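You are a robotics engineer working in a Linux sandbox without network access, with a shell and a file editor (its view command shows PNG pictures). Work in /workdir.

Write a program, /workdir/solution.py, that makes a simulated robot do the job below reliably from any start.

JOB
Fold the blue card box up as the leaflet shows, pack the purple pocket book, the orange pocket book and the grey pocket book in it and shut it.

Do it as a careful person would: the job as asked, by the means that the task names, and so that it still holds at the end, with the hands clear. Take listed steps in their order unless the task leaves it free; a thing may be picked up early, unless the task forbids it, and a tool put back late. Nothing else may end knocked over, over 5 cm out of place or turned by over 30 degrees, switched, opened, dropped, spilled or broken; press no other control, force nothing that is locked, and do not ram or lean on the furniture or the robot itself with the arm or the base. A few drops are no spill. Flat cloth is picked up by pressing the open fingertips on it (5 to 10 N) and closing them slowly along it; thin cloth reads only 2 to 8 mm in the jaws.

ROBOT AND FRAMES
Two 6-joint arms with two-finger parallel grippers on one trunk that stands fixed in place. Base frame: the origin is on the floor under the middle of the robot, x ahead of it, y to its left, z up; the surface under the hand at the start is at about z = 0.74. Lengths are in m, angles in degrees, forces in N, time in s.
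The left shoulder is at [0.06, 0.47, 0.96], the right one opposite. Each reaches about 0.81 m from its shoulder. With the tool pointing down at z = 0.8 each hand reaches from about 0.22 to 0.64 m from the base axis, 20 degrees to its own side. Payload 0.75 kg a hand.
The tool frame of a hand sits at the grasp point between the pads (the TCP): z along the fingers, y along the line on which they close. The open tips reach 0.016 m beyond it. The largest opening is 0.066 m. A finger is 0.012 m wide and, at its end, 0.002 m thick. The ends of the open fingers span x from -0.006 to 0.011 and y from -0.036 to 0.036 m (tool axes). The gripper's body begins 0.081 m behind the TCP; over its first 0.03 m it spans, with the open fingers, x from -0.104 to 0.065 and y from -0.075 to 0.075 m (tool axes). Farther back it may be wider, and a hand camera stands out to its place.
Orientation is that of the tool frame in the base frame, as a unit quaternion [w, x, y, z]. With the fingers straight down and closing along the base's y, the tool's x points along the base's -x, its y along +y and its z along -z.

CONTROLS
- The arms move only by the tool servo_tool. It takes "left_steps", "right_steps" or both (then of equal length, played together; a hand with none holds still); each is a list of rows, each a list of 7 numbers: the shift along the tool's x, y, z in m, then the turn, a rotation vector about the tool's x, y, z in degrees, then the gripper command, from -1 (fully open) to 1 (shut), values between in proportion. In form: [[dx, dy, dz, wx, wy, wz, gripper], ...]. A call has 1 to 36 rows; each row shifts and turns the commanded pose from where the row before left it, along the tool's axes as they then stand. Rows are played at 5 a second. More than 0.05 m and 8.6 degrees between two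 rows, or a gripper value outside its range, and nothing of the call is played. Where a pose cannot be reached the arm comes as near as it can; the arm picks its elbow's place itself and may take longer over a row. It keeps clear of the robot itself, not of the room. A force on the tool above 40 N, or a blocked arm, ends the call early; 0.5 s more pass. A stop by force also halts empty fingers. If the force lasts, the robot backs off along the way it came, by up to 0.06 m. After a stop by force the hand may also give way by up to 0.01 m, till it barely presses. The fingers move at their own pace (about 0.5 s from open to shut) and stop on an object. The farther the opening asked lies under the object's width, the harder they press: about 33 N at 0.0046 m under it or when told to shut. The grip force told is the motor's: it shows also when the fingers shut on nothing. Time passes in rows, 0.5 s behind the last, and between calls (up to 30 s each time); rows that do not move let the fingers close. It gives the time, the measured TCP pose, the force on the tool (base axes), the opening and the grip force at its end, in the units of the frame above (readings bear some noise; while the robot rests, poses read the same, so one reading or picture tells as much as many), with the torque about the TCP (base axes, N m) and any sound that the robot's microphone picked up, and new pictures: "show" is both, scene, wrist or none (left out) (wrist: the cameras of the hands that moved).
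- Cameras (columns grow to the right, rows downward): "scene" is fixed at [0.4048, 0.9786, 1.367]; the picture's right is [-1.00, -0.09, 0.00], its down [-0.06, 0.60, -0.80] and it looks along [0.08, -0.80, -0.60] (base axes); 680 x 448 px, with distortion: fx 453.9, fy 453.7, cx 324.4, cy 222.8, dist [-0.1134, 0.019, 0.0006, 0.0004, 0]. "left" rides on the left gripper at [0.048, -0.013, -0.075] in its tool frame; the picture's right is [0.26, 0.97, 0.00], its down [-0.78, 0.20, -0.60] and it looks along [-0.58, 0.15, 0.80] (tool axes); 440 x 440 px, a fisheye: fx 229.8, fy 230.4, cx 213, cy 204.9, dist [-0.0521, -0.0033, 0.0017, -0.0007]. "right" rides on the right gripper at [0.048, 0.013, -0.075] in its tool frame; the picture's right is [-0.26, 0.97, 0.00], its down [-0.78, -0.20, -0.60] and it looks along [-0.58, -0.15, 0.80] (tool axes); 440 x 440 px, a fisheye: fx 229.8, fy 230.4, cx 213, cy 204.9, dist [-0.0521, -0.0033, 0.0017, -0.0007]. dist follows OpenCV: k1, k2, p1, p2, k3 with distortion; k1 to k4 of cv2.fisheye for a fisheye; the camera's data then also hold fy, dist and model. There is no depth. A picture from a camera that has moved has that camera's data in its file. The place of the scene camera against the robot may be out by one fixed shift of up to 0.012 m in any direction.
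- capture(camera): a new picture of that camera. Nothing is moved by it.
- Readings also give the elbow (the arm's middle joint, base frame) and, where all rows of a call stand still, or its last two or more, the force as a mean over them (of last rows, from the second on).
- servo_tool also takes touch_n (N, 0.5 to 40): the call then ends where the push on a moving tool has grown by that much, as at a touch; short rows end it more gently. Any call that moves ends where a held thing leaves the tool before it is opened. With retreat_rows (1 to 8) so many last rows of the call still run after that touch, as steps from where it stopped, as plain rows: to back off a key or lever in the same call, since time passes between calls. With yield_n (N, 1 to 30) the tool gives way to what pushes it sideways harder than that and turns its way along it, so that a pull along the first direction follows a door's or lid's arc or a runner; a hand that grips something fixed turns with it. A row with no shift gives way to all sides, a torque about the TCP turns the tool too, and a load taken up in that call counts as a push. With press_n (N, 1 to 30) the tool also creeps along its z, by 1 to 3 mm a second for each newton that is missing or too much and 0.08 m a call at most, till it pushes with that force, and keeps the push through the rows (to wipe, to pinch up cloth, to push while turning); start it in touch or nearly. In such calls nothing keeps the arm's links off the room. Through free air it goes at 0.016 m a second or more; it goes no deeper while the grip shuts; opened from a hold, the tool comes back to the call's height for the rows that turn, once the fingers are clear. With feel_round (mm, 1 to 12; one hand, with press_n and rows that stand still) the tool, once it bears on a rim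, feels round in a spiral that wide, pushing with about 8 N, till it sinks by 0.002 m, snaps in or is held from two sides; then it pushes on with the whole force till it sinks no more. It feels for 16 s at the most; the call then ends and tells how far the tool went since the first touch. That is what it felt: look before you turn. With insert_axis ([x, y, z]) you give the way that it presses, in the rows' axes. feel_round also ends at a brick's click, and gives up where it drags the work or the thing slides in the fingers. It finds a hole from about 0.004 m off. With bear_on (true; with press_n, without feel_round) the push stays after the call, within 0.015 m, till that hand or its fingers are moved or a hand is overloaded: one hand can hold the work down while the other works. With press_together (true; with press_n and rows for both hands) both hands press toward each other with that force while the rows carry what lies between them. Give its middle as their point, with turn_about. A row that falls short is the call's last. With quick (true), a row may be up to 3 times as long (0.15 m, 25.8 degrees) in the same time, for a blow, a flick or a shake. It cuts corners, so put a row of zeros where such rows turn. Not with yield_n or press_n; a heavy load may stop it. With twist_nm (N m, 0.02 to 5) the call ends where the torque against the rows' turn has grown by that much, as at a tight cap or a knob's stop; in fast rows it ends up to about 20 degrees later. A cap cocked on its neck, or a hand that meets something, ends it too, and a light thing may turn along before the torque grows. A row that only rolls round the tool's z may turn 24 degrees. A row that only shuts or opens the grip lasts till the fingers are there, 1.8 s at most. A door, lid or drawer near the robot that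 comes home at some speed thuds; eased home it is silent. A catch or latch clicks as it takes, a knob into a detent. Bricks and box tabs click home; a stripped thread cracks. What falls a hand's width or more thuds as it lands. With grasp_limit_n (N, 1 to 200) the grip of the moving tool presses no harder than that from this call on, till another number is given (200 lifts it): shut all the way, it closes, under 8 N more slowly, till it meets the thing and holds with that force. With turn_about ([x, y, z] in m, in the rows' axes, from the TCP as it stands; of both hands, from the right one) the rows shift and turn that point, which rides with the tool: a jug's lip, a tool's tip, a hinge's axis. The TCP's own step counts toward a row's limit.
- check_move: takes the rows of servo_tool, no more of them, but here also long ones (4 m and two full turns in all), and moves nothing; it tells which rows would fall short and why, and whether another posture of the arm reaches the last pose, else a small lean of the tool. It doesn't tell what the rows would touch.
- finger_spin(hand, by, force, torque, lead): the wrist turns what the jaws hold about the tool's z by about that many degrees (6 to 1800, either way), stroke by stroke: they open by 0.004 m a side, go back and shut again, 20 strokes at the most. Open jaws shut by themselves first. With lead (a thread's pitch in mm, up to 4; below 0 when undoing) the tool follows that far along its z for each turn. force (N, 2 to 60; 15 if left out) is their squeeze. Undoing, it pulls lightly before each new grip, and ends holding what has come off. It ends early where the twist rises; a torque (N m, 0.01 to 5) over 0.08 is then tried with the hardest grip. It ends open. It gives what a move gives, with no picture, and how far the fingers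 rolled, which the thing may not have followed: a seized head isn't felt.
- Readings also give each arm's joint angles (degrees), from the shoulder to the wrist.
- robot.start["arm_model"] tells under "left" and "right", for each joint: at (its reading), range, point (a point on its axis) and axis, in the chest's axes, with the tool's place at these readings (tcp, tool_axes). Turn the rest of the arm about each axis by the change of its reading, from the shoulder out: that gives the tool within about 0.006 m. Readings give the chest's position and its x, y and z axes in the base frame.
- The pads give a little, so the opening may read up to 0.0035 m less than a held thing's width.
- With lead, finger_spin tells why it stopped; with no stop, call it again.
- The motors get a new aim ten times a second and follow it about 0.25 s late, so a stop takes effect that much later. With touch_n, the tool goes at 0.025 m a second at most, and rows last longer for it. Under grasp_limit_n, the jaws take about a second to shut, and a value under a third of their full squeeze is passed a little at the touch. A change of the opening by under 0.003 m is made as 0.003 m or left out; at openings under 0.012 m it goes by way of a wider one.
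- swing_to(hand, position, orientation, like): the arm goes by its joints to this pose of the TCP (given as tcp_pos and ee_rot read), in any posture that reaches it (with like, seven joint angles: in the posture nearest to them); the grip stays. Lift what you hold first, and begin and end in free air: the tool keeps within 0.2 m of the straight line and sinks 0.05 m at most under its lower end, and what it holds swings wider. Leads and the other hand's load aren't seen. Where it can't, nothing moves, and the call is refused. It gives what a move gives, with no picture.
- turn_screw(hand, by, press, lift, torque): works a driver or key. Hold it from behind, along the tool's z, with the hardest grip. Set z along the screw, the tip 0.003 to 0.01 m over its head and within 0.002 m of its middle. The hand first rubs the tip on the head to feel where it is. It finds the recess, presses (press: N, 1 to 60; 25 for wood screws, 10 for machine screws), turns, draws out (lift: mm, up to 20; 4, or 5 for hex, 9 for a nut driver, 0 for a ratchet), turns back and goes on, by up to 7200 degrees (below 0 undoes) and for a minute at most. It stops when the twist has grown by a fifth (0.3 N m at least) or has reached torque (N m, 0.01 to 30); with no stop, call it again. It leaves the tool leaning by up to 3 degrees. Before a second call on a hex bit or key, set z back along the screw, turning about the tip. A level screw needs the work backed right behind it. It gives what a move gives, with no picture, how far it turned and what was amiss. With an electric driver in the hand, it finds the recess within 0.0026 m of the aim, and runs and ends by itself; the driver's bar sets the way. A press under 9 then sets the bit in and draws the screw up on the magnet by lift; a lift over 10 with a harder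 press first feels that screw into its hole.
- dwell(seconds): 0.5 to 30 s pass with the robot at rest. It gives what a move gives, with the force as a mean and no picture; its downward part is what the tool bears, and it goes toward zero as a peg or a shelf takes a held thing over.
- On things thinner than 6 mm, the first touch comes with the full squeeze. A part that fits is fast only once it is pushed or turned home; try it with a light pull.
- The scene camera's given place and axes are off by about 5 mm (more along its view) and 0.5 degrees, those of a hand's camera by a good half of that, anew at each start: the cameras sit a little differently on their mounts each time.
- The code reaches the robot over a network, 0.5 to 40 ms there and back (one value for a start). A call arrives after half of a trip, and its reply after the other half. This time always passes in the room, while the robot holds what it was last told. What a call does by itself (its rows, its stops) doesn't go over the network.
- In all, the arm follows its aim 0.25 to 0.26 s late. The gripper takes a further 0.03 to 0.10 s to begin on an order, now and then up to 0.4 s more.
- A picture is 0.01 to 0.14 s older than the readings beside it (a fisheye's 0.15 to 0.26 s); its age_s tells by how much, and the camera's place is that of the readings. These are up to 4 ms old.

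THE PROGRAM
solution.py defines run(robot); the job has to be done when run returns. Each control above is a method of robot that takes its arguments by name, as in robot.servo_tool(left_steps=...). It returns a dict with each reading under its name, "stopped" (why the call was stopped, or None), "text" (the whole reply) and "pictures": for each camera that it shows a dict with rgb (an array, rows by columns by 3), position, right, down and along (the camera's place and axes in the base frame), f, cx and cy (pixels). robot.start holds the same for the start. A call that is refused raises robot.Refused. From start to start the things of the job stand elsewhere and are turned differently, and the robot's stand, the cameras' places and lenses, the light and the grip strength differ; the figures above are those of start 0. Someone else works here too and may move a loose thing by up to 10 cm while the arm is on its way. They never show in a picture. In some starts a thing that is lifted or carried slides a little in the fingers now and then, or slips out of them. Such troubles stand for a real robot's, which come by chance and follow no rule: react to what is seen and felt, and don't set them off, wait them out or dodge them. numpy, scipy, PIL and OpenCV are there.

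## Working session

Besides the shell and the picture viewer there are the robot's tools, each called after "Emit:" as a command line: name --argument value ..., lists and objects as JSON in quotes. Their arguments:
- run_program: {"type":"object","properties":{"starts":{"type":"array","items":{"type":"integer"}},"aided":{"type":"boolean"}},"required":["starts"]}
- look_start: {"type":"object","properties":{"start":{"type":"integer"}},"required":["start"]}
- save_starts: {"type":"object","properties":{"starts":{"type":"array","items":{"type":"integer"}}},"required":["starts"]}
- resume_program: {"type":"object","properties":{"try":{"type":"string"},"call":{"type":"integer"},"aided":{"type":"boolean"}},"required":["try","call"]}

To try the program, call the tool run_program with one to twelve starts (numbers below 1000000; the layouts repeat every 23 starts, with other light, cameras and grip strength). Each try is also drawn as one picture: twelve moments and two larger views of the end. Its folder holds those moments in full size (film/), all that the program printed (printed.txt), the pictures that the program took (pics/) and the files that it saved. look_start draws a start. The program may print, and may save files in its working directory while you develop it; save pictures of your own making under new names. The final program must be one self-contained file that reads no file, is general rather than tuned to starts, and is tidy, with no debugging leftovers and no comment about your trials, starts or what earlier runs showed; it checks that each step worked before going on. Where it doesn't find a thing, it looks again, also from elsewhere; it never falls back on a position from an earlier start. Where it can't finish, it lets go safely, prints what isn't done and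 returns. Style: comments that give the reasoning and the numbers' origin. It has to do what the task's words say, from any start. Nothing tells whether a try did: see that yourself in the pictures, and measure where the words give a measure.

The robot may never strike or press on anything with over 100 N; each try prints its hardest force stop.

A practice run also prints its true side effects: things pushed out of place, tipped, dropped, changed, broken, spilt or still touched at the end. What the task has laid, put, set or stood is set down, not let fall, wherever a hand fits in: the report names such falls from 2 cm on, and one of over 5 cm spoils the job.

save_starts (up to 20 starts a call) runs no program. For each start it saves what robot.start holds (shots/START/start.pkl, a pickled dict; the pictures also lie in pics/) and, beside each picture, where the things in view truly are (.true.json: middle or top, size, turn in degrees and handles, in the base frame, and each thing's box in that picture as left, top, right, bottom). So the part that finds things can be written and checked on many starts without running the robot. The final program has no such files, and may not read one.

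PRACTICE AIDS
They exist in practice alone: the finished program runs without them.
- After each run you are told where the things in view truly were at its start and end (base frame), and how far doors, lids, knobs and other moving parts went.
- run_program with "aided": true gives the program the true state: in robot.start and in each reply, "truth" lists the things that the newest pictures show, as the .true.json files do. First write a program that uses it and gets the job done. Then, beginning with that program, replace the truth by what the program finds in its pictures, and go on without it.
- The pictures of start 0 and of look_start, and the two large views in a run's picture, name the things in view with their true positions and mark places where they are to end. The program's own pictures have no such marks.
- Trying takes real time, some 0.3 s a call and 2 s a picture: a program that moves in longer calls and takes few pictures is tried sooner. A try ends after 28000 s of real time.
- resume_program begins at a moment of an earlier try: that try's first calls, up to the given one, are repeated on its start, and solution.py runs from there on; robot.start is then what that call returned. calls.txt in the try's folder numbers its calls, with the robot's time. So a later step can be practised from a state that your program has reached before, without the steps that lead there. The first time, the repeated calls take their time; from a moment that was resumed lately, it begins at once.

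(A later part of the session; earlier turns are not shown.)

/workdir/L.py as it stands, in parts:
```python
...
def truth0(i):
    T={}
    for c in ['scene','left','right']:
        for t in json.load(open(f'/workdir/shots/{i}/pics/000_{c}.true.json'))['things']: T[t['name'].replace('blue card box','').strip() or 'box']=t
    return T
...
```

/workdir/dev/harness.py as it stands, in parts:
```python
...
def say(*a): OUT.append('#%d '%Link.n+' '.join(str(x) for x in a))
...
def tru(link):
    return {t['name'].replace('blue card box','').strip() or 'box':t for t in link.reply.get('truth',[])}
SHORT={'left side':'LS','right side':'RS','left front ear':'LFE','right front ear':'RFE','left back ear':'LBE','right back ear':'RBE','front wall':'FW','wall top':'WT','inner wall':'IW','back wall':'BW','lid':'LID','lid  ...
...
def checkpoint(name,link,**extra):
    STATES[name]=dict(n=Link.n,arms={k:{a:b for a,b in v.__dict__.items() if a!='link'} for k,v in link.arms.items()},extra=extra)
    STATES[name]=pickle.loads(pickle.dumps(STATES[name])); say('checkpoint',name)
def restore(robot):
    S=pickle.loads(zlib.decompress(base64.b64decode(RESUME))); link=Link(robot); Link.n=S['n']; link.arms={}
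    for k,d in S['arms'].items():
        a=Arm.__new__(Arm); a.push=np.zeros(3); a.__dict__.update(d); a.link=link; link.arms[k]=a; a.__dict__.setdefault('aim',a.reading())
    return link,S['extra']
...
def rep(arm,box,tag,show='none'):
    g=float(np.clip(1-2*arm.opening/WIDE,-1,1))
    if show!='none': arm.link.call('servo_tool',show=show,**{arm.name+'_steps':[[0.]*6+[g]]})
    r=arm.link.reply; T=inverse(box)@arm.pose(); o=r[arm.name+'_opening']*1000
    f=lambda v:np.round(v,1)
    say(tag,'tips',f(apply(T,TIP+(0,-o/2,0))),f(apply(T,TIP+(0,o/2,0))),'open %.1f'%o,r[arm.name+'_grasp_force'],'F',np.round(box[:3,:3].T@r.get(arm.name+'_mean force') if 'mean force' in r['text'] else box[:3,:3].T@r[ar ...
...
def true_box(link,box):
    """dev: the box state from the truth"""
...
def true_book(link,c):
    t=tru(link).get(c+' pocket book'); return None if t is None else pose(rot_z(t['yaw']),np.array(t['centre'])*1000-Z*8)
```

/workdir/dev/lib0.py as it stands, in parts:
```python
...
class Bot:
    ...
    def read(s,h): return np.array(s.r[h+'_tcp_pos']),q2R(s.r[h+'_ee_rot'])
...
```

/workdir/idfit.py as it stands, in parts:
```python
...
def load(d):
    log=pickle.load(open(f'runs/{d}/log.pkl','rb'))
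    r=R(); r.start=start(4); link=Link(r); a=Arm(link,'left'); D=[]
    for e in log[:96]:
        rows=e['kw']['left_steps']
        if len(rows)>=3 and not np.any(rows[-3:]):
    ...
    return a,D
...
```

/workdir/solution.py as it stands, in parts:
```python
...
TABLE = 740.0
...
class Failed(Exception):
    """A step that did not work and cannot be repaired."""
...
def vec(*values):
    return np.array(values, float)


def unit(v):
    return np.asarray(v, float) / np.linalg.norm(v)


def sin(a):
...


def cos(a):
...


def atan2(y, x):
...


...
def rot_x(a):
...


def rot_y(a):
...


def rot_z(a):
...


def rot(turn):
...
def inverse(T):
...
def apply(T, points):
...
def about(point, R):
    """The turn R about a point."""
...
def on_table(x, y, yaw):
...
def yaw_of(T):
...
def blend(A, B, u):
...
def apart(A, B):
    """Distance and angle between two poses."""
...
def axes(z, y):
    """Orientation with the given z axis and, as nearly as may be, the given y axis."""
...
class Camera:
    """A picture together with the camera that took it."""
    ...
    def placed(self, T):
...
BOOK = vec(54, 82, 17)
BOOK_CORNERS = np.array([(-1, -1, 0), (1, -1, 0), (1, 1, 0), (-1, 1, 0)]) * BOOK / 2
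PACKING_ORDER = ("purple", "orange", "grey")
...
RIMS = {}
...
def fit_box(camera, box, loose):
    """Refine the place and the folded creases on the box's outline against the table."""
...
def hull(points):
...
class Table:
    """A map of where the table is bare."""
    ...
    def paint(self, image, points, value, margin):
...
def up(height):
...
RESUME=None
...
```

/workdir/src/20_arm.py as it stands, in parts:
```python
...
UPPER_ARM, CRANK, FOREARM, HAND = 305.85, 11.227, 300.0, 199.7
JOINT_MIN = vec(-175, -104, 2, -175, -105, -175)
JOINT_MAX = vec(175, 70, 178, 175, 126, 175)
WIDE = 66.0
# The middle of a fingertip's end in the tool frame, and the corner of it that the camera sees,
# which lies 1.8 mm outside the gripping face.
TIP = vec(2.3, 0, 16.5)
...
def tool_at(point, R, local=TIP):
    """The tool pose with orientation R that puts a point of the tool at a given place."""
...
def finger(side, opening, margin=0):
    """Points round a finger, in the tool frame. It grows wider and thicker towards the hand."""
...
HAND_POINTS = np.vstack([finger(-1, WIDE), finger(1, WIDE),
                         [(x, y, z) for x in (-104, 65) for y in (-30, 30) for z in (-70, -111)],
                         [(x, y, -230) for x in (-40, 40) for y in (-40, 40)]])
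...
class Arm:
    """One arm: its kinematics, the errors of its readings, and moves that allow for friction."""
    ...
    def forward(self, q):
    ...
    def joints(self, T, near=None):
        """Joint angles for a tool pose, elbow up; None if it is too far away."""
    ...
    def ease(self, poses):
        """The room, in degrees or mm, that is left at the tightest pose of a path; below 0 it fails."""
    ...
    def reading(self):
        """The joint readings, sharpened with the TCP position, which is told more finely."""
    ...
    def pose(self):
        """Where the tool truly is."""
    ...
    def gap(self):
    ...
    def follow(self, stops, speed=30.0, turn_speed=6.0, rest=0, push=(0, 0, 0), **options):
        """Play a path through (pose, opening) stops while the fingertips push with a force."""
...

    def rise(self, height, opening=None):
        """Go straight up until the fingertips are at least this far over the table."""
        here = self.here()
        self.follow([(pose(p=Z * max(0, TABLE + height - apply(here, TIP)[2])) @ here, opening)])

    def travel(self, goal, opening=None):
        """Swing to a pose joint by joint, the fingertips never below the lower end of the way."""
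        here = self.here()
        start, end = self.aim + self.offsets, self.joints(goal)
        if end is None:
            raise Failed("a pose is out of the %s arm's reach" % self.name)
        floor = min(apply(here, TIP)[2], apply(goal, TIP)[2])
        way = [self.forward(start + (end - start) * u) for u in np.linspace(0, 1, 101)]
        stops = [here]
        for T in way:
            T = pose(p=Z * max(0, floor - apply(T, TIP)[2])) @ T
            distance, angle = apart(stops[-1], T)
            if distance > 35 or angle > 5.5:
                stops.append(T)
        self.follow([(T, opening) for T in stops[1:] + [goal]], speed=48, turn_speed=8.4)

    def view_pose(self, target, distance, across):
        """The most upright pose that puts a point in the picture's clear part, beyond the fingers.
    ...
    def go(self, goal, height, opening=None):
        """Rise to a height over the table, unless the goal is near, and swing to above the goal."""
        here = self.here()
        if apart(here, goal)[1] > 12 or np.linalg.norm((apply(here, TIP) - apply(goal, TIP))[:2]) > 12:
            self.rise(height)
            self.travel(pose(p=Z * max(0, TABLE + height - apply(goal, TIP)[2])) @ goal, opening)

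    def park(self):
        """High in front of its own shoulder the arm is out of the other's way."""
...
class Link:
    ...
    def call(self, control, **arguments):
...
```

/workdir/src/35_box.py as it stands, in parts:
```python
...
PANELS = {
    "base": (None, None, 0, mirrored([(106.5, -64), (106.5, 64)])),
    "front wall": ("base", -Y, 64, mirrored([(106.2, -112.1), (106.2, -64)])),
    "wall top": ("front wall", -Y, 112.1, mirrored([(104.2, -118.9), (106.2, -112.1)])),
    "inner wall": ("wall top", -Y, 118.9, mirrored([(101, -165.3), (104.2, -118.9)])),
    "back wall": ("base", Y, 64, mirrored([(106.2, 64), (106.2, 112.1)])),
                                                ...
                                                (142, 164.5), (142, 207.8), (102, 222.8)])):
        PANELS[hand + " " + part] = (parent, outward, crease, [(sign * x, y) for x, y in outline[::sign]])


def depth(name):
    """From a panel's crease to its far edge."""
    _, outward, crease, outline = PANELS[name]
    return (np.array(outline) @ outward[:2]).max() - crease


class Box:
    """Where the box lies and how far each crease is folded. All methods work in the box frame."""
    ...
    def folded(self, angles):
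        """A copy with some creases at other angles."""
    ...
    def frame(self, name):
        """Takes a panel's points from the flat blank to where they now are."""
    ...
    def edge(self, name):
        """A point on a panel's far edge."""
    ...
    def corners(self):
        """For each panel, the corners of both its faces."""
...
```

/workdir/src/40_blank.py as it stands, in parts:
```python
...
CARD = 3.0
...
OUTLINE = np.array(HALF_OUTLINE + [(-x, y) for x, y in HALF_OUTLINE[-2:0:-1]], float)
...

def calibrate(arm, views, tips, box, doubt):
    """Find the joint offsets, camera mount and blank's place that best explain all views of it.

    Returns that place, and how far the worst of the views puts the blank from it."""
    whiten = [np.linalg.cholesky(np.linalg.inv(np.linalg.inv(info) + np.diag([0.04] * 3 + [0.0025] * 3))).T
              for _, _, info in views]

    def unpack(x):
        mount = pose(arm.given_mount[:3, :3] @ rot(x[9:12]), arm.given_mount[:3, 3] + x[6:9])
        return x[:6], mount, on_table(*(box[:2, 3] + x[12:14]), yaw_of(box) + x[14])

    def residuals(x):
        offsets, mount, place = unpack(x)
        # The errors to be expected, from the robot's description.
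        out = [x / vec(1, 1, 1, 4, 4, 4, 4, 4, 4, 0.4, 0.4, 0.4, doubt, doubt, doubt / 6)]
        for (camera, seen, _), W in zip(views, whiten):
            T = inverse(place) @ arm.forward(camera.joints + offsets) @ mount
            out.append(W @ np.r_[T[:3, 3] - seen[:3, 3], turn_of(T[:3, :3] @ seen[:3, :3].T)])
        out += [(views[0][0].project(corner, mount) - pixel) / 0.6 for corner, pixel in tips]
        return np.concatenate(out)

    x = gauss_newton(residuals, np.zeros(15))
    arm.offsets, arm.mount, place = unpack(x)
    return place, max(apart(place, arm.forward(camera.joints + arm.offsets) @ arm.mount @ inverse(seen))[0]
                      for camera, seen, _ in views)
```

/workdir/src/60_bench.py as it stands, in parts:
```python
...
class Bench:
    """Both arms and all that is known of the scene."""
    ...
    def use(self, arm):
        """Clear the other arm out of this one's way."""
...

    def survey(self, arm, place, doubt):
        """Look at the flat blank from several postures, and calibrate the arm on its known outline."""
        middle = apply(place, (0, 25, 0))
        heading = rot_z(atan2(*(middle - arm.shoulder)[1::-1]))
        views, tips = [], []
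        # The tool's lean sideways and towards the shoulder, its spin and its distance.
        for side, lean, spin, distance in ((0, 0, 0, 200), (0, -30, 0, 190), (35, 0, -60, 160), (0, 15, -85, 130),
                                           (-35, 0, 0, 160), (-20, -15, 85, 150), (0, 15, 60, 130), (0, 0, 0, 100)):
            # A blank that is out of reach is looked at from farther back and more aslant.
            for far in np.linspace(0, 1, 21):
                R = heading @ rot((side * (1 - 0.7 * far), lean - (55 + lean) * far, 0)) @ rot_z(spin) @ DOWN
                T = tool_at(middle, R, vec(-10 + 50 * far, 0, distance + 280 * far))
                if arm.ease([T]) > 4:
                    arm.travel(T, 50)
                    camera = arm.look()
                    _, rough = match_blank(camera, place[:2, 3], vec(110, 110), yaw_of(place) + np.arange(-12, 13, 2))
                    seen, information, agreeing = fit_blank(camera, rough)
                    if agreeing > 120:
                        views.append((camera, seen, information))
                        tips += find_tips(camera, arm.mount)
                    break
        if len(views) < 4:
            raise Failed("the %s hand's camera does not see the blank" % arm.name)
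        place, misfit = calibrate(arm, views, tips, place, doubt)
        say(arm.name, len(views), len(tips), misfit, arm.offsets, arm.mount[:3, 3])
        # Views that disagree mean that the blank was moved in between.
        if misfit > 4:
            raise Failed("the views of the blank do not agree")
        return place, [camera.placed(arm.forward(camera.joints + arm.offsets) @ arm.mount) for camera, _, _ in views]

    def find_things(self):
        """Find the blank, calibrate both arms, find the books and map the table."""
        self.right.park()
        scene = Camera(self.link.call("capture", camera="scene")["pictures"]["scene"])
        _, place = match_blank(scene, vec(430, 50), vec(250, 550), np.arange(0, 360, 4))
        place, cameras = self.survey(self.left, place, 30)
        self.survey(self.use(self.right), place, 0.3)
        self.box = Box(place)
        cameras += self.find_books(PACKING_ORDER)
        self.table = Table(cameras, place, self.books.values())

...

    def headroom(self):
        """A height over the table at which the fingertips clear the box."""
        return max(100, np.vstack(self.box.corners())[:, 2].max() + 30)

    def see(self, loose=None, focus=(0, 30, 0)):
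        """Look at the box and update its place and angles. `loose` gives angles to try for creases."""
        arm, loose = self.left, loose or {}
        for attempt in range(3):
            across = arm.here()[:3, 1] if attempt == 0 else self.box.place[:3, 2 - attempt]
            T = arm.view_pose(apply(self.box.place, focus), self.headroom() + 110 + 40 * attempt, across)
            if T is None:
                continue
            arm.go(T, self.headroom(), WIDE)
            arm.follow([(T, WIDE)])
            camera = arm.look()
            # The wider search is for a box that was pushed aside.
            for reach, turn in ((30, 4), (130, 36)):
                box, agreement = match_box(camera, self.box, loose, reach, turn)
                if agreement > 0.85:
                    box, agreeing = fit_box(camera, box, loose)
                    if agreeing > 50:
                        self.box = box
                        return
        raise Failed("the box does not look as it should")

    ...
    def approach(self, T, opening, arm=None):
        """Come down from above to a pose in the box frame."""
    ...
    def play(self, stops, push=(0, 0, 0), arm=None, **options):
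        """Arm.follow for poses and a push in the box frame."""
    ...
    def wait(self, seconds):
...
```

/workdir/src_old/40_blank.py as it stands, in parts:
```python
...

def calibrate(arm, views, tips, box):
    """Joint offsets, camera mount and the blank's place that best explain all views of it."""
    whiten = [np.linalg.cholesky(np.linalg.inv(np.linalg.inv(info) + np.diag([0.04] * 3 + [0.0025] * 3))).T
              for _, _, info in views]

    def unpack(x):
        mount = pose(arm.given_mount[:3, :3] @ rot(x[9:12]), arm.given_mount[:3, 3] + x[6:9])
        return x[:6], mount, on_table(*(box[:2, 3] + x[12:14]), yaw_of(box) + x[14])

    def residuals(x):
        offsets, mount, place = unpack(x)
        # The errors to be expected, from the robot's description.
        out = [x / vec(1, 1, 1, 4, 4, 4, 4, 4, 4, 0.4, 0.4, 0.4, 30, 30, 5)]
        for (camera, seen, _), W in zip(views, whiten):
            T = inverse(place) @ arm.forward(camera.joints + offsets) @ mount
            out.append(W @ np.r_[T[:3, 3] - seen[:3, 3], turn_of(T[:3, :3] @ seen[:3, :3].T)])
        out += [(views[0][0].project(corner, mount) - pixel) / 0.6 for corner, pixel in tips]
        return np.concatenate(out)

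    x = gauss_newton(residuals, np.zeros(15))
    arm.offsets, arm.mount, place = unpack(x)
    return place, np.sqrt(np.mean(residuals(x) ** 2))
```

```bash
cd /workdir && python3 - <<'EOF'
def sub(p,a,b):
    s=open(p).read(); assert a in s,(p,a); open(p,'w').write(s.replace(a,b))
p='src/20_arm.py'
sub(p,'''    def rise(self, height, opening=None):
        """Go straight up until the fingertips are at least this far over the table."""
        here = self.here()
        self.follow([(pose(p=Z * max(0, TABLE + height - apply(here, TIP)[2])) @ here, opening)])
''','''    def raised(self, T, height):
        """A pose lifted until its fingertips are this far over the table, and drawn in if too far out."""
        T = up(max(0, TABLE + height - apply(T, TIP)[2])) @ T
        wrist = T[:3, 3] - HAND * T[:3, 2] - self.shoulder
        excess = np.hypot(*wrist[:2]) - np.sqrt(STRETCHED ** 2 - wrist[2] ** 2)
        return pose(p=-max(0, excess) * unit(wrist * (1, 1, 0))) @ T

    def rise(self, height, opening=None):
        if opening or apply(self.here(), TIP)[2] < TABLE + height - 1:
            self.follow([(self.raised(self.here(), min(h, height)), opening) for h in np.arange(60, height + 60, 60)])
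''')
sub(p,'''        floor = min(apply(here, TIP)[2], apply(goal, TIP)[2])''','''        floor = min(apply(here, TIP)[2], apply(goal, TIP)[2]) - TABLE''')
sub(p,'''            T = pose(p=Z * max(0, floor - apply(T, TIP)[2])) @ T
''','''            T = self.raised(T, floor)
''')
sub(p,'''self.travel(pose(p=Z * max(0, TABLE + height - apply(goal, TIP)[2])) @ goal, opening)''','''self.travel(self.raised(goal, height), opening)''')
sub(p,'''WIDE = 66.0
''','''STRETCHED = 604.2    # from shoulder to wrist with the elbow bent by 20 degrees
WIDE = 66.0
''')
sub('src/35_box.py','''def depth(name):''','''WALL_MIDDLE = -60.7    # y of the middle of the double front wall, once it is rolled


def depth(name):''')
sub('src/35_box.py','''for x, y in outline[::sign]])


WALL''','''for x, y in outline[::sign]])
WALL''')
p='src/60_bench.py'; s=open(p).read()
a=s.index('    def find_things'); b=s.index('    def headroom')
s=s[:a]+'''    def find_blank(self):
        """Find the blank and calibrate both arms on it. Returns the pictures, or None if it moved meanwhile."""
        self.use(self.left).park()
        scene = Camera(self.link.call("capture", camera="scene")["pictures"]["scene"])
        _, place = match_blank(scene, vec(430, 50), vec(250, 550), np.arange(0, 360, 4))
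        arms, places, cameras = (self.left, self.right), [], []
        for arm in arms:
            place, views = self.survey(self.use(arm), place)
            if place is None:
                return None
            places.append(place)
            cameras += [(arm, camera) for camera in views]
        # No view shows how an arm is turned about its shoulder; but both arms have seen the same blank.
        levers = [np.radians(np.cross(Z, T[:3, 3] - arm.shoulder))[:2] for arm, T in zip(arms, places)]
        turns = np.linalg.solve(np.column_stack([levers[0], -levers[1]]), (places[1] - places[0])[:2, 3])
        say("turns", turns, yaw_of(places[0]) + turns[0] - yaw_of(places[1]) - turns[1])
        if np.abs(turns).max() > 3:
            return None
        for arm, turn in zip(arms, turns):
            arm.offsets[0] += arm.sign * turn
        self.box = Box(about(self.left.shoulder, rot_z(turns[0])) @ places[0])
        return [camera.placed(arm.forward(camera.joints + arm.offsets) @ arm.mount) for arm, camera in cameras]

    def find_things(self):
        """Find the blank and the books, and map the table."""
        cameras = self.find_blank() or self.find_blank() or self.find_blank()
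        if not cameras:
            raise Failed("the flat blank is not to be seen")
        cameras += self.find_books(PACKING_ORDER)
        self.table = Table(cameras, self.box.place, self.books.values())

    def find_books(self, colours):
        """Look over the whole table in reach, then closely at the likeliest places of each book."""
        cameras, guesses = [], {colour: [] for colour in colours}
        for x, y in ((350, -130), (580, -130), (580, -380), (350, -380), (350, 20), (550, 100), (580, 370), (350, 300)):
            arm = self.use(self.right if y < 0 else self.left)
            T = arm.view_pose(vec(x, y, TABLE), 300, Y)
            if T is not None:
                arm.go(T, max(200, self.headroom()), WIDE)
                cameras.append(arm.look())
                for colour in colours:
                    guesses[colour].append(find_book(cameras[-1], colour, on_table(x, y, 0), (170, 280)))
        for colour in colours:
            # Views that see it at the same place back each other up.
            votes = [sum(score ** 3 for other, score in guesses[colour] if apart(book, other)[0] < 20) + own / 10
                     for book, own in guesses[colour]]
            ranked = [guesses[colour][n] for n in np.argsort(votes)[::-1]]
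            say(colour, [(round(float(s), 2), *B[:2, 3].astype(int).tolist()) for B, s in ranked[:4]])
            for book, score in ranked[:4]:
                if score < 0.7:
                    book = self.inspect(self.right if book[1, 3] < 0 else self.left, colour, book)
                if book is not None:
                    self.note(colour, book)
                    break
            else:
                raise Failed("the %s book is nowhere to be seen" % colour)
        return cameras

    def inspect(self, arm, colour, book):
        """Look down on a place; the book's pose if it lies thereabouts."""
        for distance, reach, least in ((170, 25, 0.45), (270, 130, 0.55)):
            T = arm.view_pose(book[:3, 3], max(distance, self.headroom() + 45), book[:3, 0])
            if T is not None:
                self.use(arm).go(T, self.headroom(), WIDE)
                arm.follow([(T, WIDE)])
                found, score = find_book(arm.look(), colour, book, reach)
                self.check_book(colour, found, score)
                if score > least:
                    return found
        return None

    def note(self, colour, book):
        """Remember where a book lies: on the table, or on the box and so moving with it."""
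        self.books.pop(colour, None)
        self.aboard.pop(colour, None)
        book = on_table(*book[:2, 3], yaw_of(book))
        local = inverse(self.box.place) @ book
        if abs(local[0, 3]) < 105 and -60 < local[1, 3] < 230:
            self.aboard[colour] = up(CARD) @ local
        else:
            self.books[colour] = book

    def whereabouts(self, colour):
        return self.box.place @ self.aboard[colour] if colour in self.aboard else self.books[colour]

'''+s[b:]
s=s.replace('def survey(self, arm, place, doubt):','def survey(self, arm, place):')
a=s.index('        if len(views) < 4:'); b=s.index('    def find_blank')
s=s[:a]+'''        if len(views) < 4:
            return None, []
        place, misfit = calibrate(arm, views, tips, place)
        say(arm.name, len(views), len(tips), round(misfit, 1), arm.offsets, arm.mount[:3, 3])
        # Views that disagree mean that the blank was moved in between.
        return place if misfit < 4 else None, [camera for camera, _, _ in views]

'''+s[b:]
s=s.replace('''                    box, agreeing = fit_box(camera, box, loose)
''','''                    box, agreeing = fit_box(camera, box, loose)
                    self.check_box(box, agreement, agreeing)
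''').replace('''                if agreement > 0.85:''','''                if agreement <= 0.85:
                    self.check_box(box, agreement, 0)
                if agreement > 0.85:''')
open(p,'w').write(s)
sub('src/40_blank.py','def calibrate(arm, views, tips, box, doubt):','def calibrate(arm, views, tips, box):')
sub('src/40_blank.py','doubt, doubt, doubt / 6)','100, 100, 20)')
open('src/70_fold.py','w').write('''# --------------------------------------------------------------------------------------- folding

def rest_angle(held):
    """Where a crease springs back to from the angle at which it was held for some seconds."""
    return 0.664 * (held - 14)


class Folder(Bench):
    """The folds that one hand makes in the card."""

    def let_go(self, arm):
        """Open a little, so as not to spread the card round the fingers, and rise."""
        arm.follow([(arm.here(), min(WIDE, max(arm.gap() + 12, 20)))], rest=1)
        arm.rise(self.headroom())

    def attempt(self, step, *arguments):
        """Do a step; if the robot cuts it short, get clear and return None."""
        try:
            return step(*arguments)
        except Stopped as stop:
            say(stop)
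            for arm in (self.left, self.right):
                self.let_go(arm)
            return None

    def stroke(self, name, goal, rim, farthest):
        """Bend a crease towards an angle: one finger holds the card down before it, the other takes
        the far edge of the panel `rim` and is rocked up over the first.

        The holding finger stays within `farthest` of the crease. Returns the angle reached."""
        arm, crease = self.use(self.left), self.box.crease(name)
        out, _, height = apply(inverse(crease), self.box.edge(rim))
        height = max(height, 0)
        length, angle = np.hypot(out, height), atan2(height, out)
        stand = np.clip(WIDE - (3.5 if length > 50 else 5) - max(0, out) - 1.5 * sin(angle), 5, farthest)

        def bend(tilt):
            return tilt + np.degrees(np.arcsin(min(1, (height + stand * sin(tilt)) / length)))

        def span(tilt, bent):
            return stand * cos(tilt) + length * cos(bent - tilt) - 2.5 * sin(tilt)

        def tool(way, tilt, opening, lift=0):
            # The holding fingertip rolls back a little as the hand rocks.
            return crease @ tool_at((-stand - 1.8 - 0.07 * max(tilt, 0), 0, 1.3 + lift), rot_y(-tilt) @ axes(-Z, way * X),
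                                    TIP - Y * way * (opening / 2 + 1.8))

        top = 45 if angle < 42 else 35
        while bend(top) > goal and top > 10:
            top -= 1
        # At the top the jaws close further, until the edge would meet the holding finger.
        goal = min(goal, top + 88 + np.degrees(np.arcsin(min(1, (stand * cos(top) - 2.5 * sin(top) - 1.3) / length))))
        closed = (stand * sin(goal) + 1.5 + 2.3 * cos(goal)) / sin(goal - top) if goal > top + 90 else span(top, goal)
        closed = max(closed, 12.5)
        pinch = max(span(top, bend(top)) - 12, closed, 30, stand * cos(top) + 12)
        flat = height < 6
        # To get at the edge of flat card, the outer fingertip has to come down to the table.
        low = -2.3 if flat else 0
        way, = self.reach((arm, (1, -1), lambda w: [tool(w, 0, WIDE, 80), *(tool(w, t, WIDE) for t in np.linspace(0, top, 4)),
                                                    tool(w, top, 20)]), pressed=apply(crease, [(0, 0, 0), (-stand, 0, 0)]))
        self.approach(tool(way, low, WIDE, 4), WIDE)
        self.play([(tool(way, low, WIDE), None)], speed=1.5)
        self.play([(tool(way, low, WIDE), None)], -11 * Z)
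        first = max(span(0, angle), pinch)
        self.play([(tool(way, low, first), pinch)], -11 * Z, rest=6, grasp_limit_n=5)
        o1 = arm.gap()
        self.play([(tool(way, 0, first), None)], -21 * Z, turn_speed=1.2)
        press = -21 * Z - 3 * crease[:3, 0]
        tilts = np.linspace(0, top, 31 if flat else 16 if angle < 42 else 8)
        self.play([(tool(way, t, max(span(t, bend(t)), pinch)), None) for t in tilts], press, grasp_limit_n=9 if flat else 6)
        free, reached = arm.gap() < pinch + 2, bend(top)
        self.rep("%s top %d d=%.0f o=%.1f/%.1f O=%.1f" % (name, top, stand, o1, first, span(top, reached)), crease)
        if free and height > 15:
            reached = goal
            if pinch > closed + 3:
                self.play([(tool(way, top, o), o) for o in np.arange(closed, pinch - 3, 4)[::-1]], press, rest=1, grasp_limit_n=15)
                self.rep("closed g=%.0f end=%.1f" % (goal, closed), crease)
        if height > 15 or not free:
            self.wait(6 if free else 3)
        openings = np.arange(WIDE, max(12, arm.gap() + 3), -6)[::-1]
        self.play([(tool(way, top, arm.gap() + 4), None)] + [(tool(way, top, min(WIDE, o + 6)), o) for o in openings], -12 * Z)
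        self.play([(tool(way, t, WIDE), WIDE) for t in np.linspace(top, 0, 8)], -6 * Z, turn_speed=7)
        self.play([(tool(way, 0, WIDE, lift), None) for lift in (6, 70)], speed=20)
        return reached

    def fold(self, name, goal, least, rim=None, farthest=46):
        """Bend a crease stroke by stroke, over to `goal`, until it stays at `least` or beyond."""
        for _ in range(9):
            if self.box.angles[name] >= least:
                return
            reached = self.attempt(self.stroke, name, goal, rim or name, farthest)
            if reached:
                self.box.angles[name] = max(self.box.angles[name], rest_angle(reached))
            if rim:
                # The crease between the two panels always takes this share of the bend.
                self.box.angles[rim] = 15
            self.see({name: np.arange(-15 if rim else 0, 121, 3)}, self.box.crease(name)[:3, 3] * (0.4, 0.6, 0))
            if reached == goal:
                goal += np.clip(least + 2 - self.box.angles[name], 3, 8)
        if self.box.angles[name] < least - 4:
            raise Failed("the %s does not stay folded" % name)

    def turn_ear(self, name, goal):
        """Take an ear by its faces and swing it in. Returns whether it stayed in the jaws."""
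        arm, (side, outward, crease, _) = self.use(self.left), PANELS[name]
        upward, start = PANELS[side][1], self.box.angles[name]

        def tool(way, angle, lift=0, ease=0):
            box = self.box.folded({side: np.clip(self.box.angles[side], 85, 89), name: angle})
            T = box.frame(name) @ tool_at(upward * (137 + lift) + outward * (crease + 34) + Z * CARD / 2, axes(-upward, way * Z))
            # The load would tip the hand, and the box with it; so the hand leans the other way.
            pitch = np.cross(outward, Z) * (5 if "back" in name else 3) * ease
            return about(upward * 106.5 + outward * 64, rot(pitch)) @ T

        way, = self.reach((arm, (1, -1), lambda w: [tool(w, start, 60), *(tool(w, a) for a in np.linspace(start, goal, 7))]))
        self.approach(tool(way, start, 22), 24)
        self.play([(tool(way, start), None)], speed=8)
        self.play([(tool(way, start), 0)], rest=2, grasp_limit_n=200)
        held = 1 < arm.gap() < 4
        self.rep(name + " grip")
        if held:
            self.play([(tool(way, start + (goal - start) * u, 0, u ** 0.5), None) for u in np.linspace(0, 1, 26)[1:]])
            self.rep("turned")
            self.wait(5)
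            held = arm.gap() > 1
            self.box.angles[name] = rest_angle(goal)
            self.play([(tool(way, goal + (rest_angle(goal) - goal) * u, 0, 1 - u), None) for u in np.linspace(0, 1, 9)[1:]], turn_speed=8.4)
        self.let_go(arm)
        return held

    def fold_ear(self, name):
        for _ in range(4):
            held = self.attempt(self.turn_ear, name, 143)
            self.see({name: np.arange(0, 100, 3)}, (0, 0.6 * self.box.crease(name)[1, 3], 0))
            if held and self.box.angles[name] > 60:
                return
        raise Failed("the %s does not stay folded" % name)

    def roll(self):
        """Push the front wall upright with one finger, then wrap its top over the ears and pinch it flat."""
        arm, angles = self.use(self.left), self.box.angles
        start, curl = angles["front wall"], angles["wall top"] + angles["inner wall"]

        def tool(way, wall, bend, opening, lean):
            top = min(90, bend - angles["inner wall"])
            box = self.box.folded({"front wall": wall, "wall top": top, "inner wall": bend - top})
            return tool_at(apply(box.frame("inner wall"), (0, -151, 0)), rot_x(lean) @ axes(-Z, way * Y), TIP + Y * way * opening / 2)

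        way, = self.reach((arm, (1, -1), lambda w: [up(30) @ tool(w, start, curl, 50, 15), tool(w, 90, 180, 12, 0)]))
        self.approach(up(15) @ tool(way, start, curl, 43, 15), 43)
        self.play([(tool(way, start, curl, 43, 15), None)], speed=4)
        self.rep("touch")
        for wall, bend, opening, lean in ((start + 6, 92, 43, 15), (70, 95, 43, 15), (78, 93, 43, 15), (85, 88, 43, 15),
                                          (90, 88, 43, 10), (90, 100, 43, 4), (90, 115, 39, 0), (90, 135, 32, 0),
                                          (90, 150, 25, 0), (90, 165, 18, 0)):
            self.play([(tool(way, wall, max(bend, curl + 8), opening, lean), opening)], speed=4, grasp_limit_n=200)
            self.rep("push")
        self.play([(tool(way, 90, 180, 10, 0), 0)], rest=3)
        self.rep("shut")
        self.wait(3)
        rolled = 6 < arm.gap() < 14
        if rolled:
            angles.update({name: 90 for name in PANELS if name.endswith(("side", "front ear", "front wall"))})
            angles.update({"wall top": 72, "inner wall": 106})
        self.let_go(arm)
        return rolled

    def seat_tabs(self):
        """Pinch the double wall lightly and slide down it, which draws the tabs into their slots."""
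        arm = self.use(self.left)

        def tool(way, height):
            return tool_at((0, WALL_MIDDLE, height), axes(-Z, way * Y))

        way, = self.reach((arm, (1, -1), lambda w: [tool(w, 90), tool(w, 14)]), pressed=[(0, -64, 0)])
        self.approach(tool(way, 62), 30)
        self.play([(tool(way, 25), None)], speed=8)
        self.play([(tool(way, 25), 0)], rest=6, grasp_limit_n=10)
        self.rep("pinch")
        self.play([(tool(way, 14), 0)], speed=1)
        self.rep("down")
        self.play([(tool(way, 16), 24)], rest=2)
        arm.rise(self.headroom())

    def press_ridge(self):
        """Press the wall's top flat. Returns how high it then stands."""
        arm = self.use(self.left)

        def tool(way, height):
            return tool_at((0, WALL_MIDDLE + 3, height), axes(-Z, way * X))

        way, = self.reach((arm, (1, -1), lambda w: [tool(w, 100), tool(w, 50)]), pressed=[(0, -64, 0)])
        self.approach(tool(way, 59), WIDE)
        self.play([(tool(way, 52), None)], speed=2)
        for force in (8, 16, 23):
            self.play([(tool(way, 51), None)], -force * Z, rest=2)
        self.rep("ridge")
        self.wait(2)
        self.play([(tool(way, height), None) for height in (57, 100)])

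    def lock_front(self):
        rolled = self.attempt(self.roll)
        self.see({}, (0, -20, 0))
        if not rolled:
            raise Failed("the front wall is not rolled")
        self.mark("rolled")
        self.seat_tabs()
        self.press_ridge()
        self.box.angles.update({"wall top": 90, "inner wall": 90})
        self.locked = True
        self.see()


''')
open('src/75_pack.py','w').write('''# --------------------------------------------------------------------------------------- packing

class Packer(Folder):
    """Carrying the books."""

    @staticmethod
    def plan_carry(arm, book, goal, most_tilt):
        """The most upright hold across a book that serves at both ends: (hold, goal), or None.

        A book may be laid either way round."""
        leans = [(tilt, side) for tilt in range(-most_tilt, most_tilt + 1, 5) for side in (-8, -4, 0, 4, 8)]
        for tilt, side in sorted(leans, key=lambda lean: abs(lean[0]) + 4 * abs(lean[1])):
            plans = [(tool_at((0, 0, 6), rot_y(side) @ rot_x(tilt) @ axes(-Z, way * X)), goal @ pose(rot_z(turn)))
                     for way in (1, -1) for turn in (0, 180)]
            room = [min(arm.ease([T @ hold, up(65) @ T @ hold]) for T in (book, end)) for hold, end in plans]
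            if max(room) > 3:
                return plans[np.argmax(room)]
        return None

    def hand_over_spot(self, colour, goal, most_tilt):
        """A bare place on the table to which the right arm can bring a book for the left."""
        things = [apply(book, BOOK_CORNERS) for book in self.books.values()]
        room = self.table.room(things + [apply(self.box.place, np.vstack(self.box.corners()))], overhang=False)
        spots = [on_table(x, y, yaw) for x in range(260, 500, 20) for y in range(-180, 181, 20) for yaw in range(0, 180, 30)]
        outline = np.array([(x, y, 0) for x in (-36, 0, 36) for y in (-41, -14, 14, 41)])
        for spot in sorted(spots, key=lambda T: np.linalg.norm(T[:2, 3] - (300, 0))):
            if (room(apply(spot, outline)) > 18 and self.plan_carry(self.left, spot, goal, most_tilt - 5)
                    and self.plan_carry(self.right, self.whereabouts(colour), spot, 35)):
                return spot
        raise Failed("the %s book cannot be brought to the box" % colour)

    def carry(self, arm, book, hold, goal):
        """Carry a book and set it down. Returns where it should now be looked for."""
        arm.go(up(20) @ book @ hold, self.headroom(), WIDE)
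        arm.move(up(20) @ book @ hold, WIDE, speed=20, within=1.5)
        arm.follow([(book @ hold, None)], speed=6)
        arm.follow([(book @ hold, 0)], rest=5, grasp_limit_n=20)
        # It is carried no higher than it must be: over the blocks on the table, and over the walls on the way.
        rim = apply(self.box.place, np.vstack([apply(self.box.frame(name), RIMS[name][0]) for name in PANELS]))
        way = np.linspace(book[:2, 3], goal[:2, 3], 30)
        near = np.linalg.norm(rim[:, None, :2] - way, axis=-1).min(1) < 62
        height = rim[near, 2].max(initial=TABLE + 24) - TABLE + 20
        start, end = arm.raised(book @ hold, height), arm.raised(goal @ hold, height)
        say("carry", arm.name, "gap", round(arm.gap(), 1), "h", round(height), "tilt", np.round(np.degrees(np.arcsin(hold[:2, 2]))))
        last = book
        for move in (lambda: arm.follow([(start, None)], speed=15), lambda: arm.travel(end, straight=True),
                     lambda: arm.move(up(8) @ goal @ hold, speed=15, within=1.5)):
            # The pads give, so a held book reads about a millimetre less than its width.
            if not 49 < arm.gap() < 57:
                arm.rise(self.headroom(), max(30, min(WIDE, arm.gap() + 6)))
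                return last
            move()
            last = blend(last, on_table(*apply(arm.here(), TIP)[:2], 0), 0.5)
        arm.follow([(up(-1) @ goal @ hold, None)], speed=4)
        arm.follow([(goal @ hold, 59)], rest=2)
        arm.rise(self.headroom())
        return goal

    def bring(self, colour, spot, most_tilt, within):
        """Get a book to a spot in the box frame, from wherever it lies."""
        arm = self.right if self.whereabouts(colour)[1, 3] < -60 else self.left
        for _ in range(10):
            book = self.inspect(arm, colour, self.whereabouts(colour))
            if book is None:
                self.find_books([colour])
                arm = self.right if self.whereabouts(colour)[1, 3] < 0 else self.left
                continue
            self.note(colour, book)
            book, goal = self.whereabouts(colour), self.box.place @ spot
            miss = np.abs(apply(inverse(goal) @ book, BOOK_CORNERS)).max(0) - BOOK / 2
            if miss[0] < within and miss[1] < 8:
                return
            # Each arm takes a book only where its own camera has just seen it.
            able = [other for other in (self.left, self.right) if self.plan_carry(other, book, goal, most_tilt)]
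            if arm not in (able or [self.right]):
                arm = self.left if arm is self.right else self.right
                continue
            plan = (self.plan_carry(arm, book, goal, most_tilt) if able else
                    self.plan_carry(arm, book, self.hand_over_spot(colour, goal, most_tilt), 35))
            end = self.attempt(self.carry, arm, book, *plan)
            self.note(colour, on_table(*apply(arm.here(), TIP)[:2], 0) if end is None else end)
        raise Failed("the %s book does not get to its place" % colour)

    def weigh_down(self):
        """Lay the books on the open lid: without a weight the box runs away from the next fold."""
        def holds(way):
            return [tool_at((x, 117, z), axes(-Z, way * X)) for x in (-75, 75) for z in (9, 75)]

        def front(way):
            return [tool_at((0, y, z), rot_x(lean) @ axes(-Z, way * Y)) for y, z, lean in ((-100, 100, 15), (-60, 14, 0))]

        self.reach((self.left, (1, -1), holds), (self.left, (1, -1), front), pressed=[(0, -70, 0)])
        for colour, x in zip(PACKING_ORDER, (-75, 75, 0)):
            self.bring(colour, pose(p=(x, 119, CARD)), 35, 7)
        self.see()

    def spread(self):
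        """Open the jaws between the two outer books, which slides them apart for the third."""
        def tool(way, height):
            return tool_at((0, 8, height), axes(-Z, way * X))

        way, = self.reach((self.use(self.left), (1, -1), lambda w: [tool(w, 80), tool(w, 8)]))
        self.approach(tool(way, 26), 26)
        self.play([(tool(way, 9), None)], speed=6)
        self.play([(tool(way, 9), opening) for opening in range(30, 63, 4)], rest=2)
        self.left.rise(self.headroom())

    def pack(self):
        """Lay the books side by side. The fingers widen upwards, so 56 mm is as far out as they go."""
        for colour, x in zip(PACKING_ORDER, (-56, 56, 0)):
            if x == 0:
                self.spread()
            self.bring(colour, pose(p=(x, 8, CARD)), 20, 6)
        self.see()


''')
sub('src/20_arm.py','''    def travel(self, goal, opening=None):
        """Swing to a pose joint by joint, the fingertips never below the lower end of the way."""''','''    def travel(self, goal, opening=None, straight=False):
        """Swing to a pose joint by joint, the fingertips never below the lower end of the way.

        With `straight` they keep to the straight line, and go more gently."""''')
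sub('src/20_arm.py','''        way = [self.forward(start + (end - start) * u) for u in np.linspace(0, 1, 101)]
        stops = [here]
        for T in way:
            T = self.raised(T, floor)
            distance, angle = apart(stops[-1], T)
            if distance > 35 or angle > 5.5:''','''        stops = [here]
        for u in np.linspace(0, 1, 141):
            T = self.forward(start + (end - start) * u)
            if straight:
                T = tool_at((1 - u) * apply(here, TIP) + u * apply(goal, TIP), T[:3, :3])
            T = self.raised(T, floor)
            distance, angle = apart(stops[-1], T)
            if distance > (18 if straight else 35) or angle > 5.5:''')
EOF
cat > dev/hooks.py <<'EOF'
def _check_box(self,box,agreement,n):
    T=tru(self.link)
    if 'box' not in T: say('see %.2f %d'%(agreement,n),{SHORT[k]:round(v) for k,v in box.angles.items() if v}); return
    t=true_box(self.link,Box(np.eye(4),box.angles)); d=inverse(t.place)@box.place
    say('see %.2f %d'%(agreement,n),'err',np.round(d[:2,3],1),'%.1f'%yaw_of(d),' '.join('%s%+.0f'%(SHORT[k].lower(),box.angles[k]-t.angles[k]) for k in SHORT if abs(box.angles[k]-t.angles[k])>1.5),angles(self.link))
def _check_book(self,c,B,score):
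    T=true_book(self.link,c)
    say(c,'%.2f'%score,B[:2,3].round(),*(() if T is None else ('err',(B-T)[:2,3].round(),round((yaw_of(B)-yaw_of(T)+90)%180-90))))
def _rep(self,tag,C=np.eye(4),arm=None): rep(arm or self.left,self.box.place@C,tag)
def _mark(self,name):
    d={k:v for k,v in self.__dict__.items() if k not in ('link','left','right','box','table')}
    checkpoint(name,self.link,d=d,box=dict(self.box.__dict__),table=dict(self.table.__dict__))
Bench.check_box=_check_box; Bench.check_book=_check_book; Bench.rep=_rep; Bench.mark=_mark
def revive(robot,cls):
    link,ex=restore(robot); J=cls.__new__(cls); J.__dict__.update(ex['d']); J.link=link; J.left=link.arms['left']; J.right=link.arms['right']
    J.box=Box(**ex['box']); J.table=Table.__new__(Table); J.table.__dict__.update(ex['table']); return J
EOF
cat > dev/f2.py <<'EOF'
def steps(J):
    yield 'found',J.find_things
    yield 'side1',lambda:J.fold('left side',160,87)
    yield 'sides',lambda:J.fold('right side',160,87)
    yield 'ears',lambda:[J.fold_ear(n+' ear') for n in ('right front','right back','left back','left front')]
    yield 'inner',lambda:J.fold('wall top',135,61,'inner wall',36)
    yield 'front',lambda:J.fold('front wall',95,44,None,5)
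    yield 'weight',J.weigh_down
    yield 'locked',J.lock_front
    yield 'packed',J.pack
    yield 'wings',lambda:[J.fold(n+' lid wing',156,88) for n in ('left','right')]
    yield 'flap',lambda:J.fold('lid flap',165,96)
def main(robot):
    J=revive(robot,Packer) if RESUME else Packer(robot); go=not RESUME
    for name,f in steps(J):
        if go:
            f(); J.mark(name)
            if name==UNTIL: break
        go=go or name==FROM
EOF
cat > mk.py <<'EOF'
import sys,glob,pickle,base64,zlib,os
# [UNTIL=x] mk.py experiment [run_dir checkpoint]
s=''.join(open(f).read() for f in sorted(glob.glob('src/*.py')))+open('dev/harness.py').read()+open('dev/hooks.py').read()
s+='UNTIL=%r\n'%os.environ.get('UNTIL')
if len(sys.argv)>2:
    d=glob.glob('runs/'+sys.argv[2]+'*')[0]
    S=pickle.load(open(f'{d}/states.pkl','rb'))[sys.argv[3]]
    s+='FROM=%r\nRESUME=%r\n'%(sys.argv[3],base64.b64encode(zlib.compress(pickle.dumps(S)))); print('resume',d,'call',S['n'])
else: s+='RESUME=FROM=None\n'
open('solution.py','w').write(s+open(sys.argv[1]).read())
EOF
cat > mock.py <<'EOF'
# kinematic dry run: no physics, no pictures
from L import *
import sys
exec(open('dev/hooks.py').read()); RESUME=FROM=UNTIL=None; exec(open(sys.argv[1]).read())
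Arm.lag=lambda self,q,h: np.zeros(6)
class Mock:
    def __init__(s,i):
        s.start=dict(start(i)); s.i=i; s.t=0; s.warn=[]; s.calls=0; s.pics=0
    def servo_tool(s,**kw):
        s.calls+=1; r=dict(stopped=None,text='heard: click, click')
        for n in ('left','right'):
            if n+'_steps' not in kw: continue
            arm=s.link.arms[n]; q=arm.reading(); T=arm.forward(q); rows=kw[n+'_steps']; assert 0<len(rows)<=36; s.t+=len(rows)/5+.5
            for row in rows:
                T=T@pose(rot(row[3:6]),np.array(row[:3])*1000); q=arm.joints(T,q); hand=apply(T,HAND_POINTS)
                bad=[k for k,b in dict(limit=(q<JOINT_MIN).any() or (q>JOINT_MAX).any(),stand=np.maximum(hand[:,0]-172,hand[:,2]-838).min()<0,table=hand[:,2].min()<732,sing=abs(q[4])<5).items() if b]
                if bad:
                    w=n[0]+':'+bad[0]+'@'+'/'.join(f.name for f in traceback.extract_stack()[-9:-4] if f.name not in('<lambda>','attempt','main'))
                    if w not in s.warn: s.warn.append(w)
            o=(1-rows[-1][6])*33; st=[f.name for f in traceback.extract_stack()]
            if o<1: o=53 if 'carry' in st else 9 if 'roll' in st or 'slide' in st or 'seat_tabs' in st else 2
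            r.update({n+'_joint angles':np.insert(q,2,0),n+'_tcp_pos':T[:3,3]/1000,n+'_opening':o/1000})
        return r
    def dwell(s,seconds): s.t+=seconds; return dict(text='',stopped=None)
def look(self): self.link.robot.pics+=1; self.link.robot.t+=1; return self
Arm.look=look
def find_things(self):
    r=self.link.robot; r.link=self.link; r.J=self; T=truth0(r.i); P=lambda t:on_table(*np.array(t['centre'][:2])*1000,t['yaw'])
    place=P(T['box']); self.box=Box(place); r.books={c:P(T[c+' pocket book']) for c in PACKING_ORDER}
    self.use(self.left).park()
    for a in (self.left,self.right): self.survey(self.use(a),place)
    self.find_books(PACKING_ORDER)
    t=self.table=Table.__new__(Table); t.free=np.zeros((534,267),np.uint8); o=apply(place,np.c_[OUTLINE,0*OUTLINE[:,0]])
    t.paint(t.free,np.array([(x,y) for x in (min(215,o[:,0].min()),o[:,0].max()+40) for y in (-650,o[:,1].max())]),1,0)
    for k,v in T.items():
        if 'block' in k: t.paint(t.free,apply(P(v),BOOK_CORNERS*.6),0,5)
    t.paint(t.free,o,1,21); t.firm=hull(o); t.air=np.zeros_like(t.free); t.paint(t.air,np.vstack([o+(x,y,0) for x in (0,-300) for y in (0,300)]),1,21)
Bench.find_things=find_things
match_blank=lambda c,*a:(1,None); fit_blank=lambda *a:(0,0,0)
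match_box=lambda c,box,*a:(box,1); fit_box=lambda c,box,*a:(box,99)
def find_book(c,colour,frame,reach):
    B=c.link.robot.books[colour]; J=c.link.robot.J
    return (J.whereabouts(colour) if J.table else B),0.9
Bench.check_box=Bench.check_book=Bench.rep=lambda *a,**k:None
Bench.mark=lambda s,n:say(n)
for i in (list(map(int,sys.argv[2:])) or range(23)):
    r=Mock(i); OUT.clear(); t0=time.time(); err=''
    try: main(r)
    except Failed as e: err='FAILED '+str(e)+' '+'/'.join(f.name for f in traceback.extract_tb(sys.exc_info()[2])[2:])
    out=' '.join(w[1][:2]+w[2][0] if w[1]=='carry' else '>'+','.join(str(round(float(x))) for x in re.findall(r'-?[\d.]+',' '.join(w[2:]))) if w[1]=='slide' else w[1][:3] for w in map(str.split,OUT) if w[1] not in PACKING_ORDER)
    print(i,'%ds %dc %dp cpu%d'%(r.t,r.calls,r.pics,time.time()-t0),out,*r.warn,err,flush=True)
EOF
python3 mock.py dev/f2.py 4 5 8
```

```text
Traceback (most recent call last):
  File "/workdir/mock.py", line 48, in <module>
    try: main(r)
         ~~~~^^^
  File "<string>", line 17, in main
  File "/workdir/mock.py", line 31, in find_things
    for a in (self.left,self.right): self.survey(self.use(a),place)
                                     ~~~~~~~~~~~^^^^^^^^^^^^^^^^^^^
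  File "<string>", line 973, in survey
  File "<string>", line 612, in match_blank
AttributeError: 'Arm' object has no attribute 'plan_view'
```

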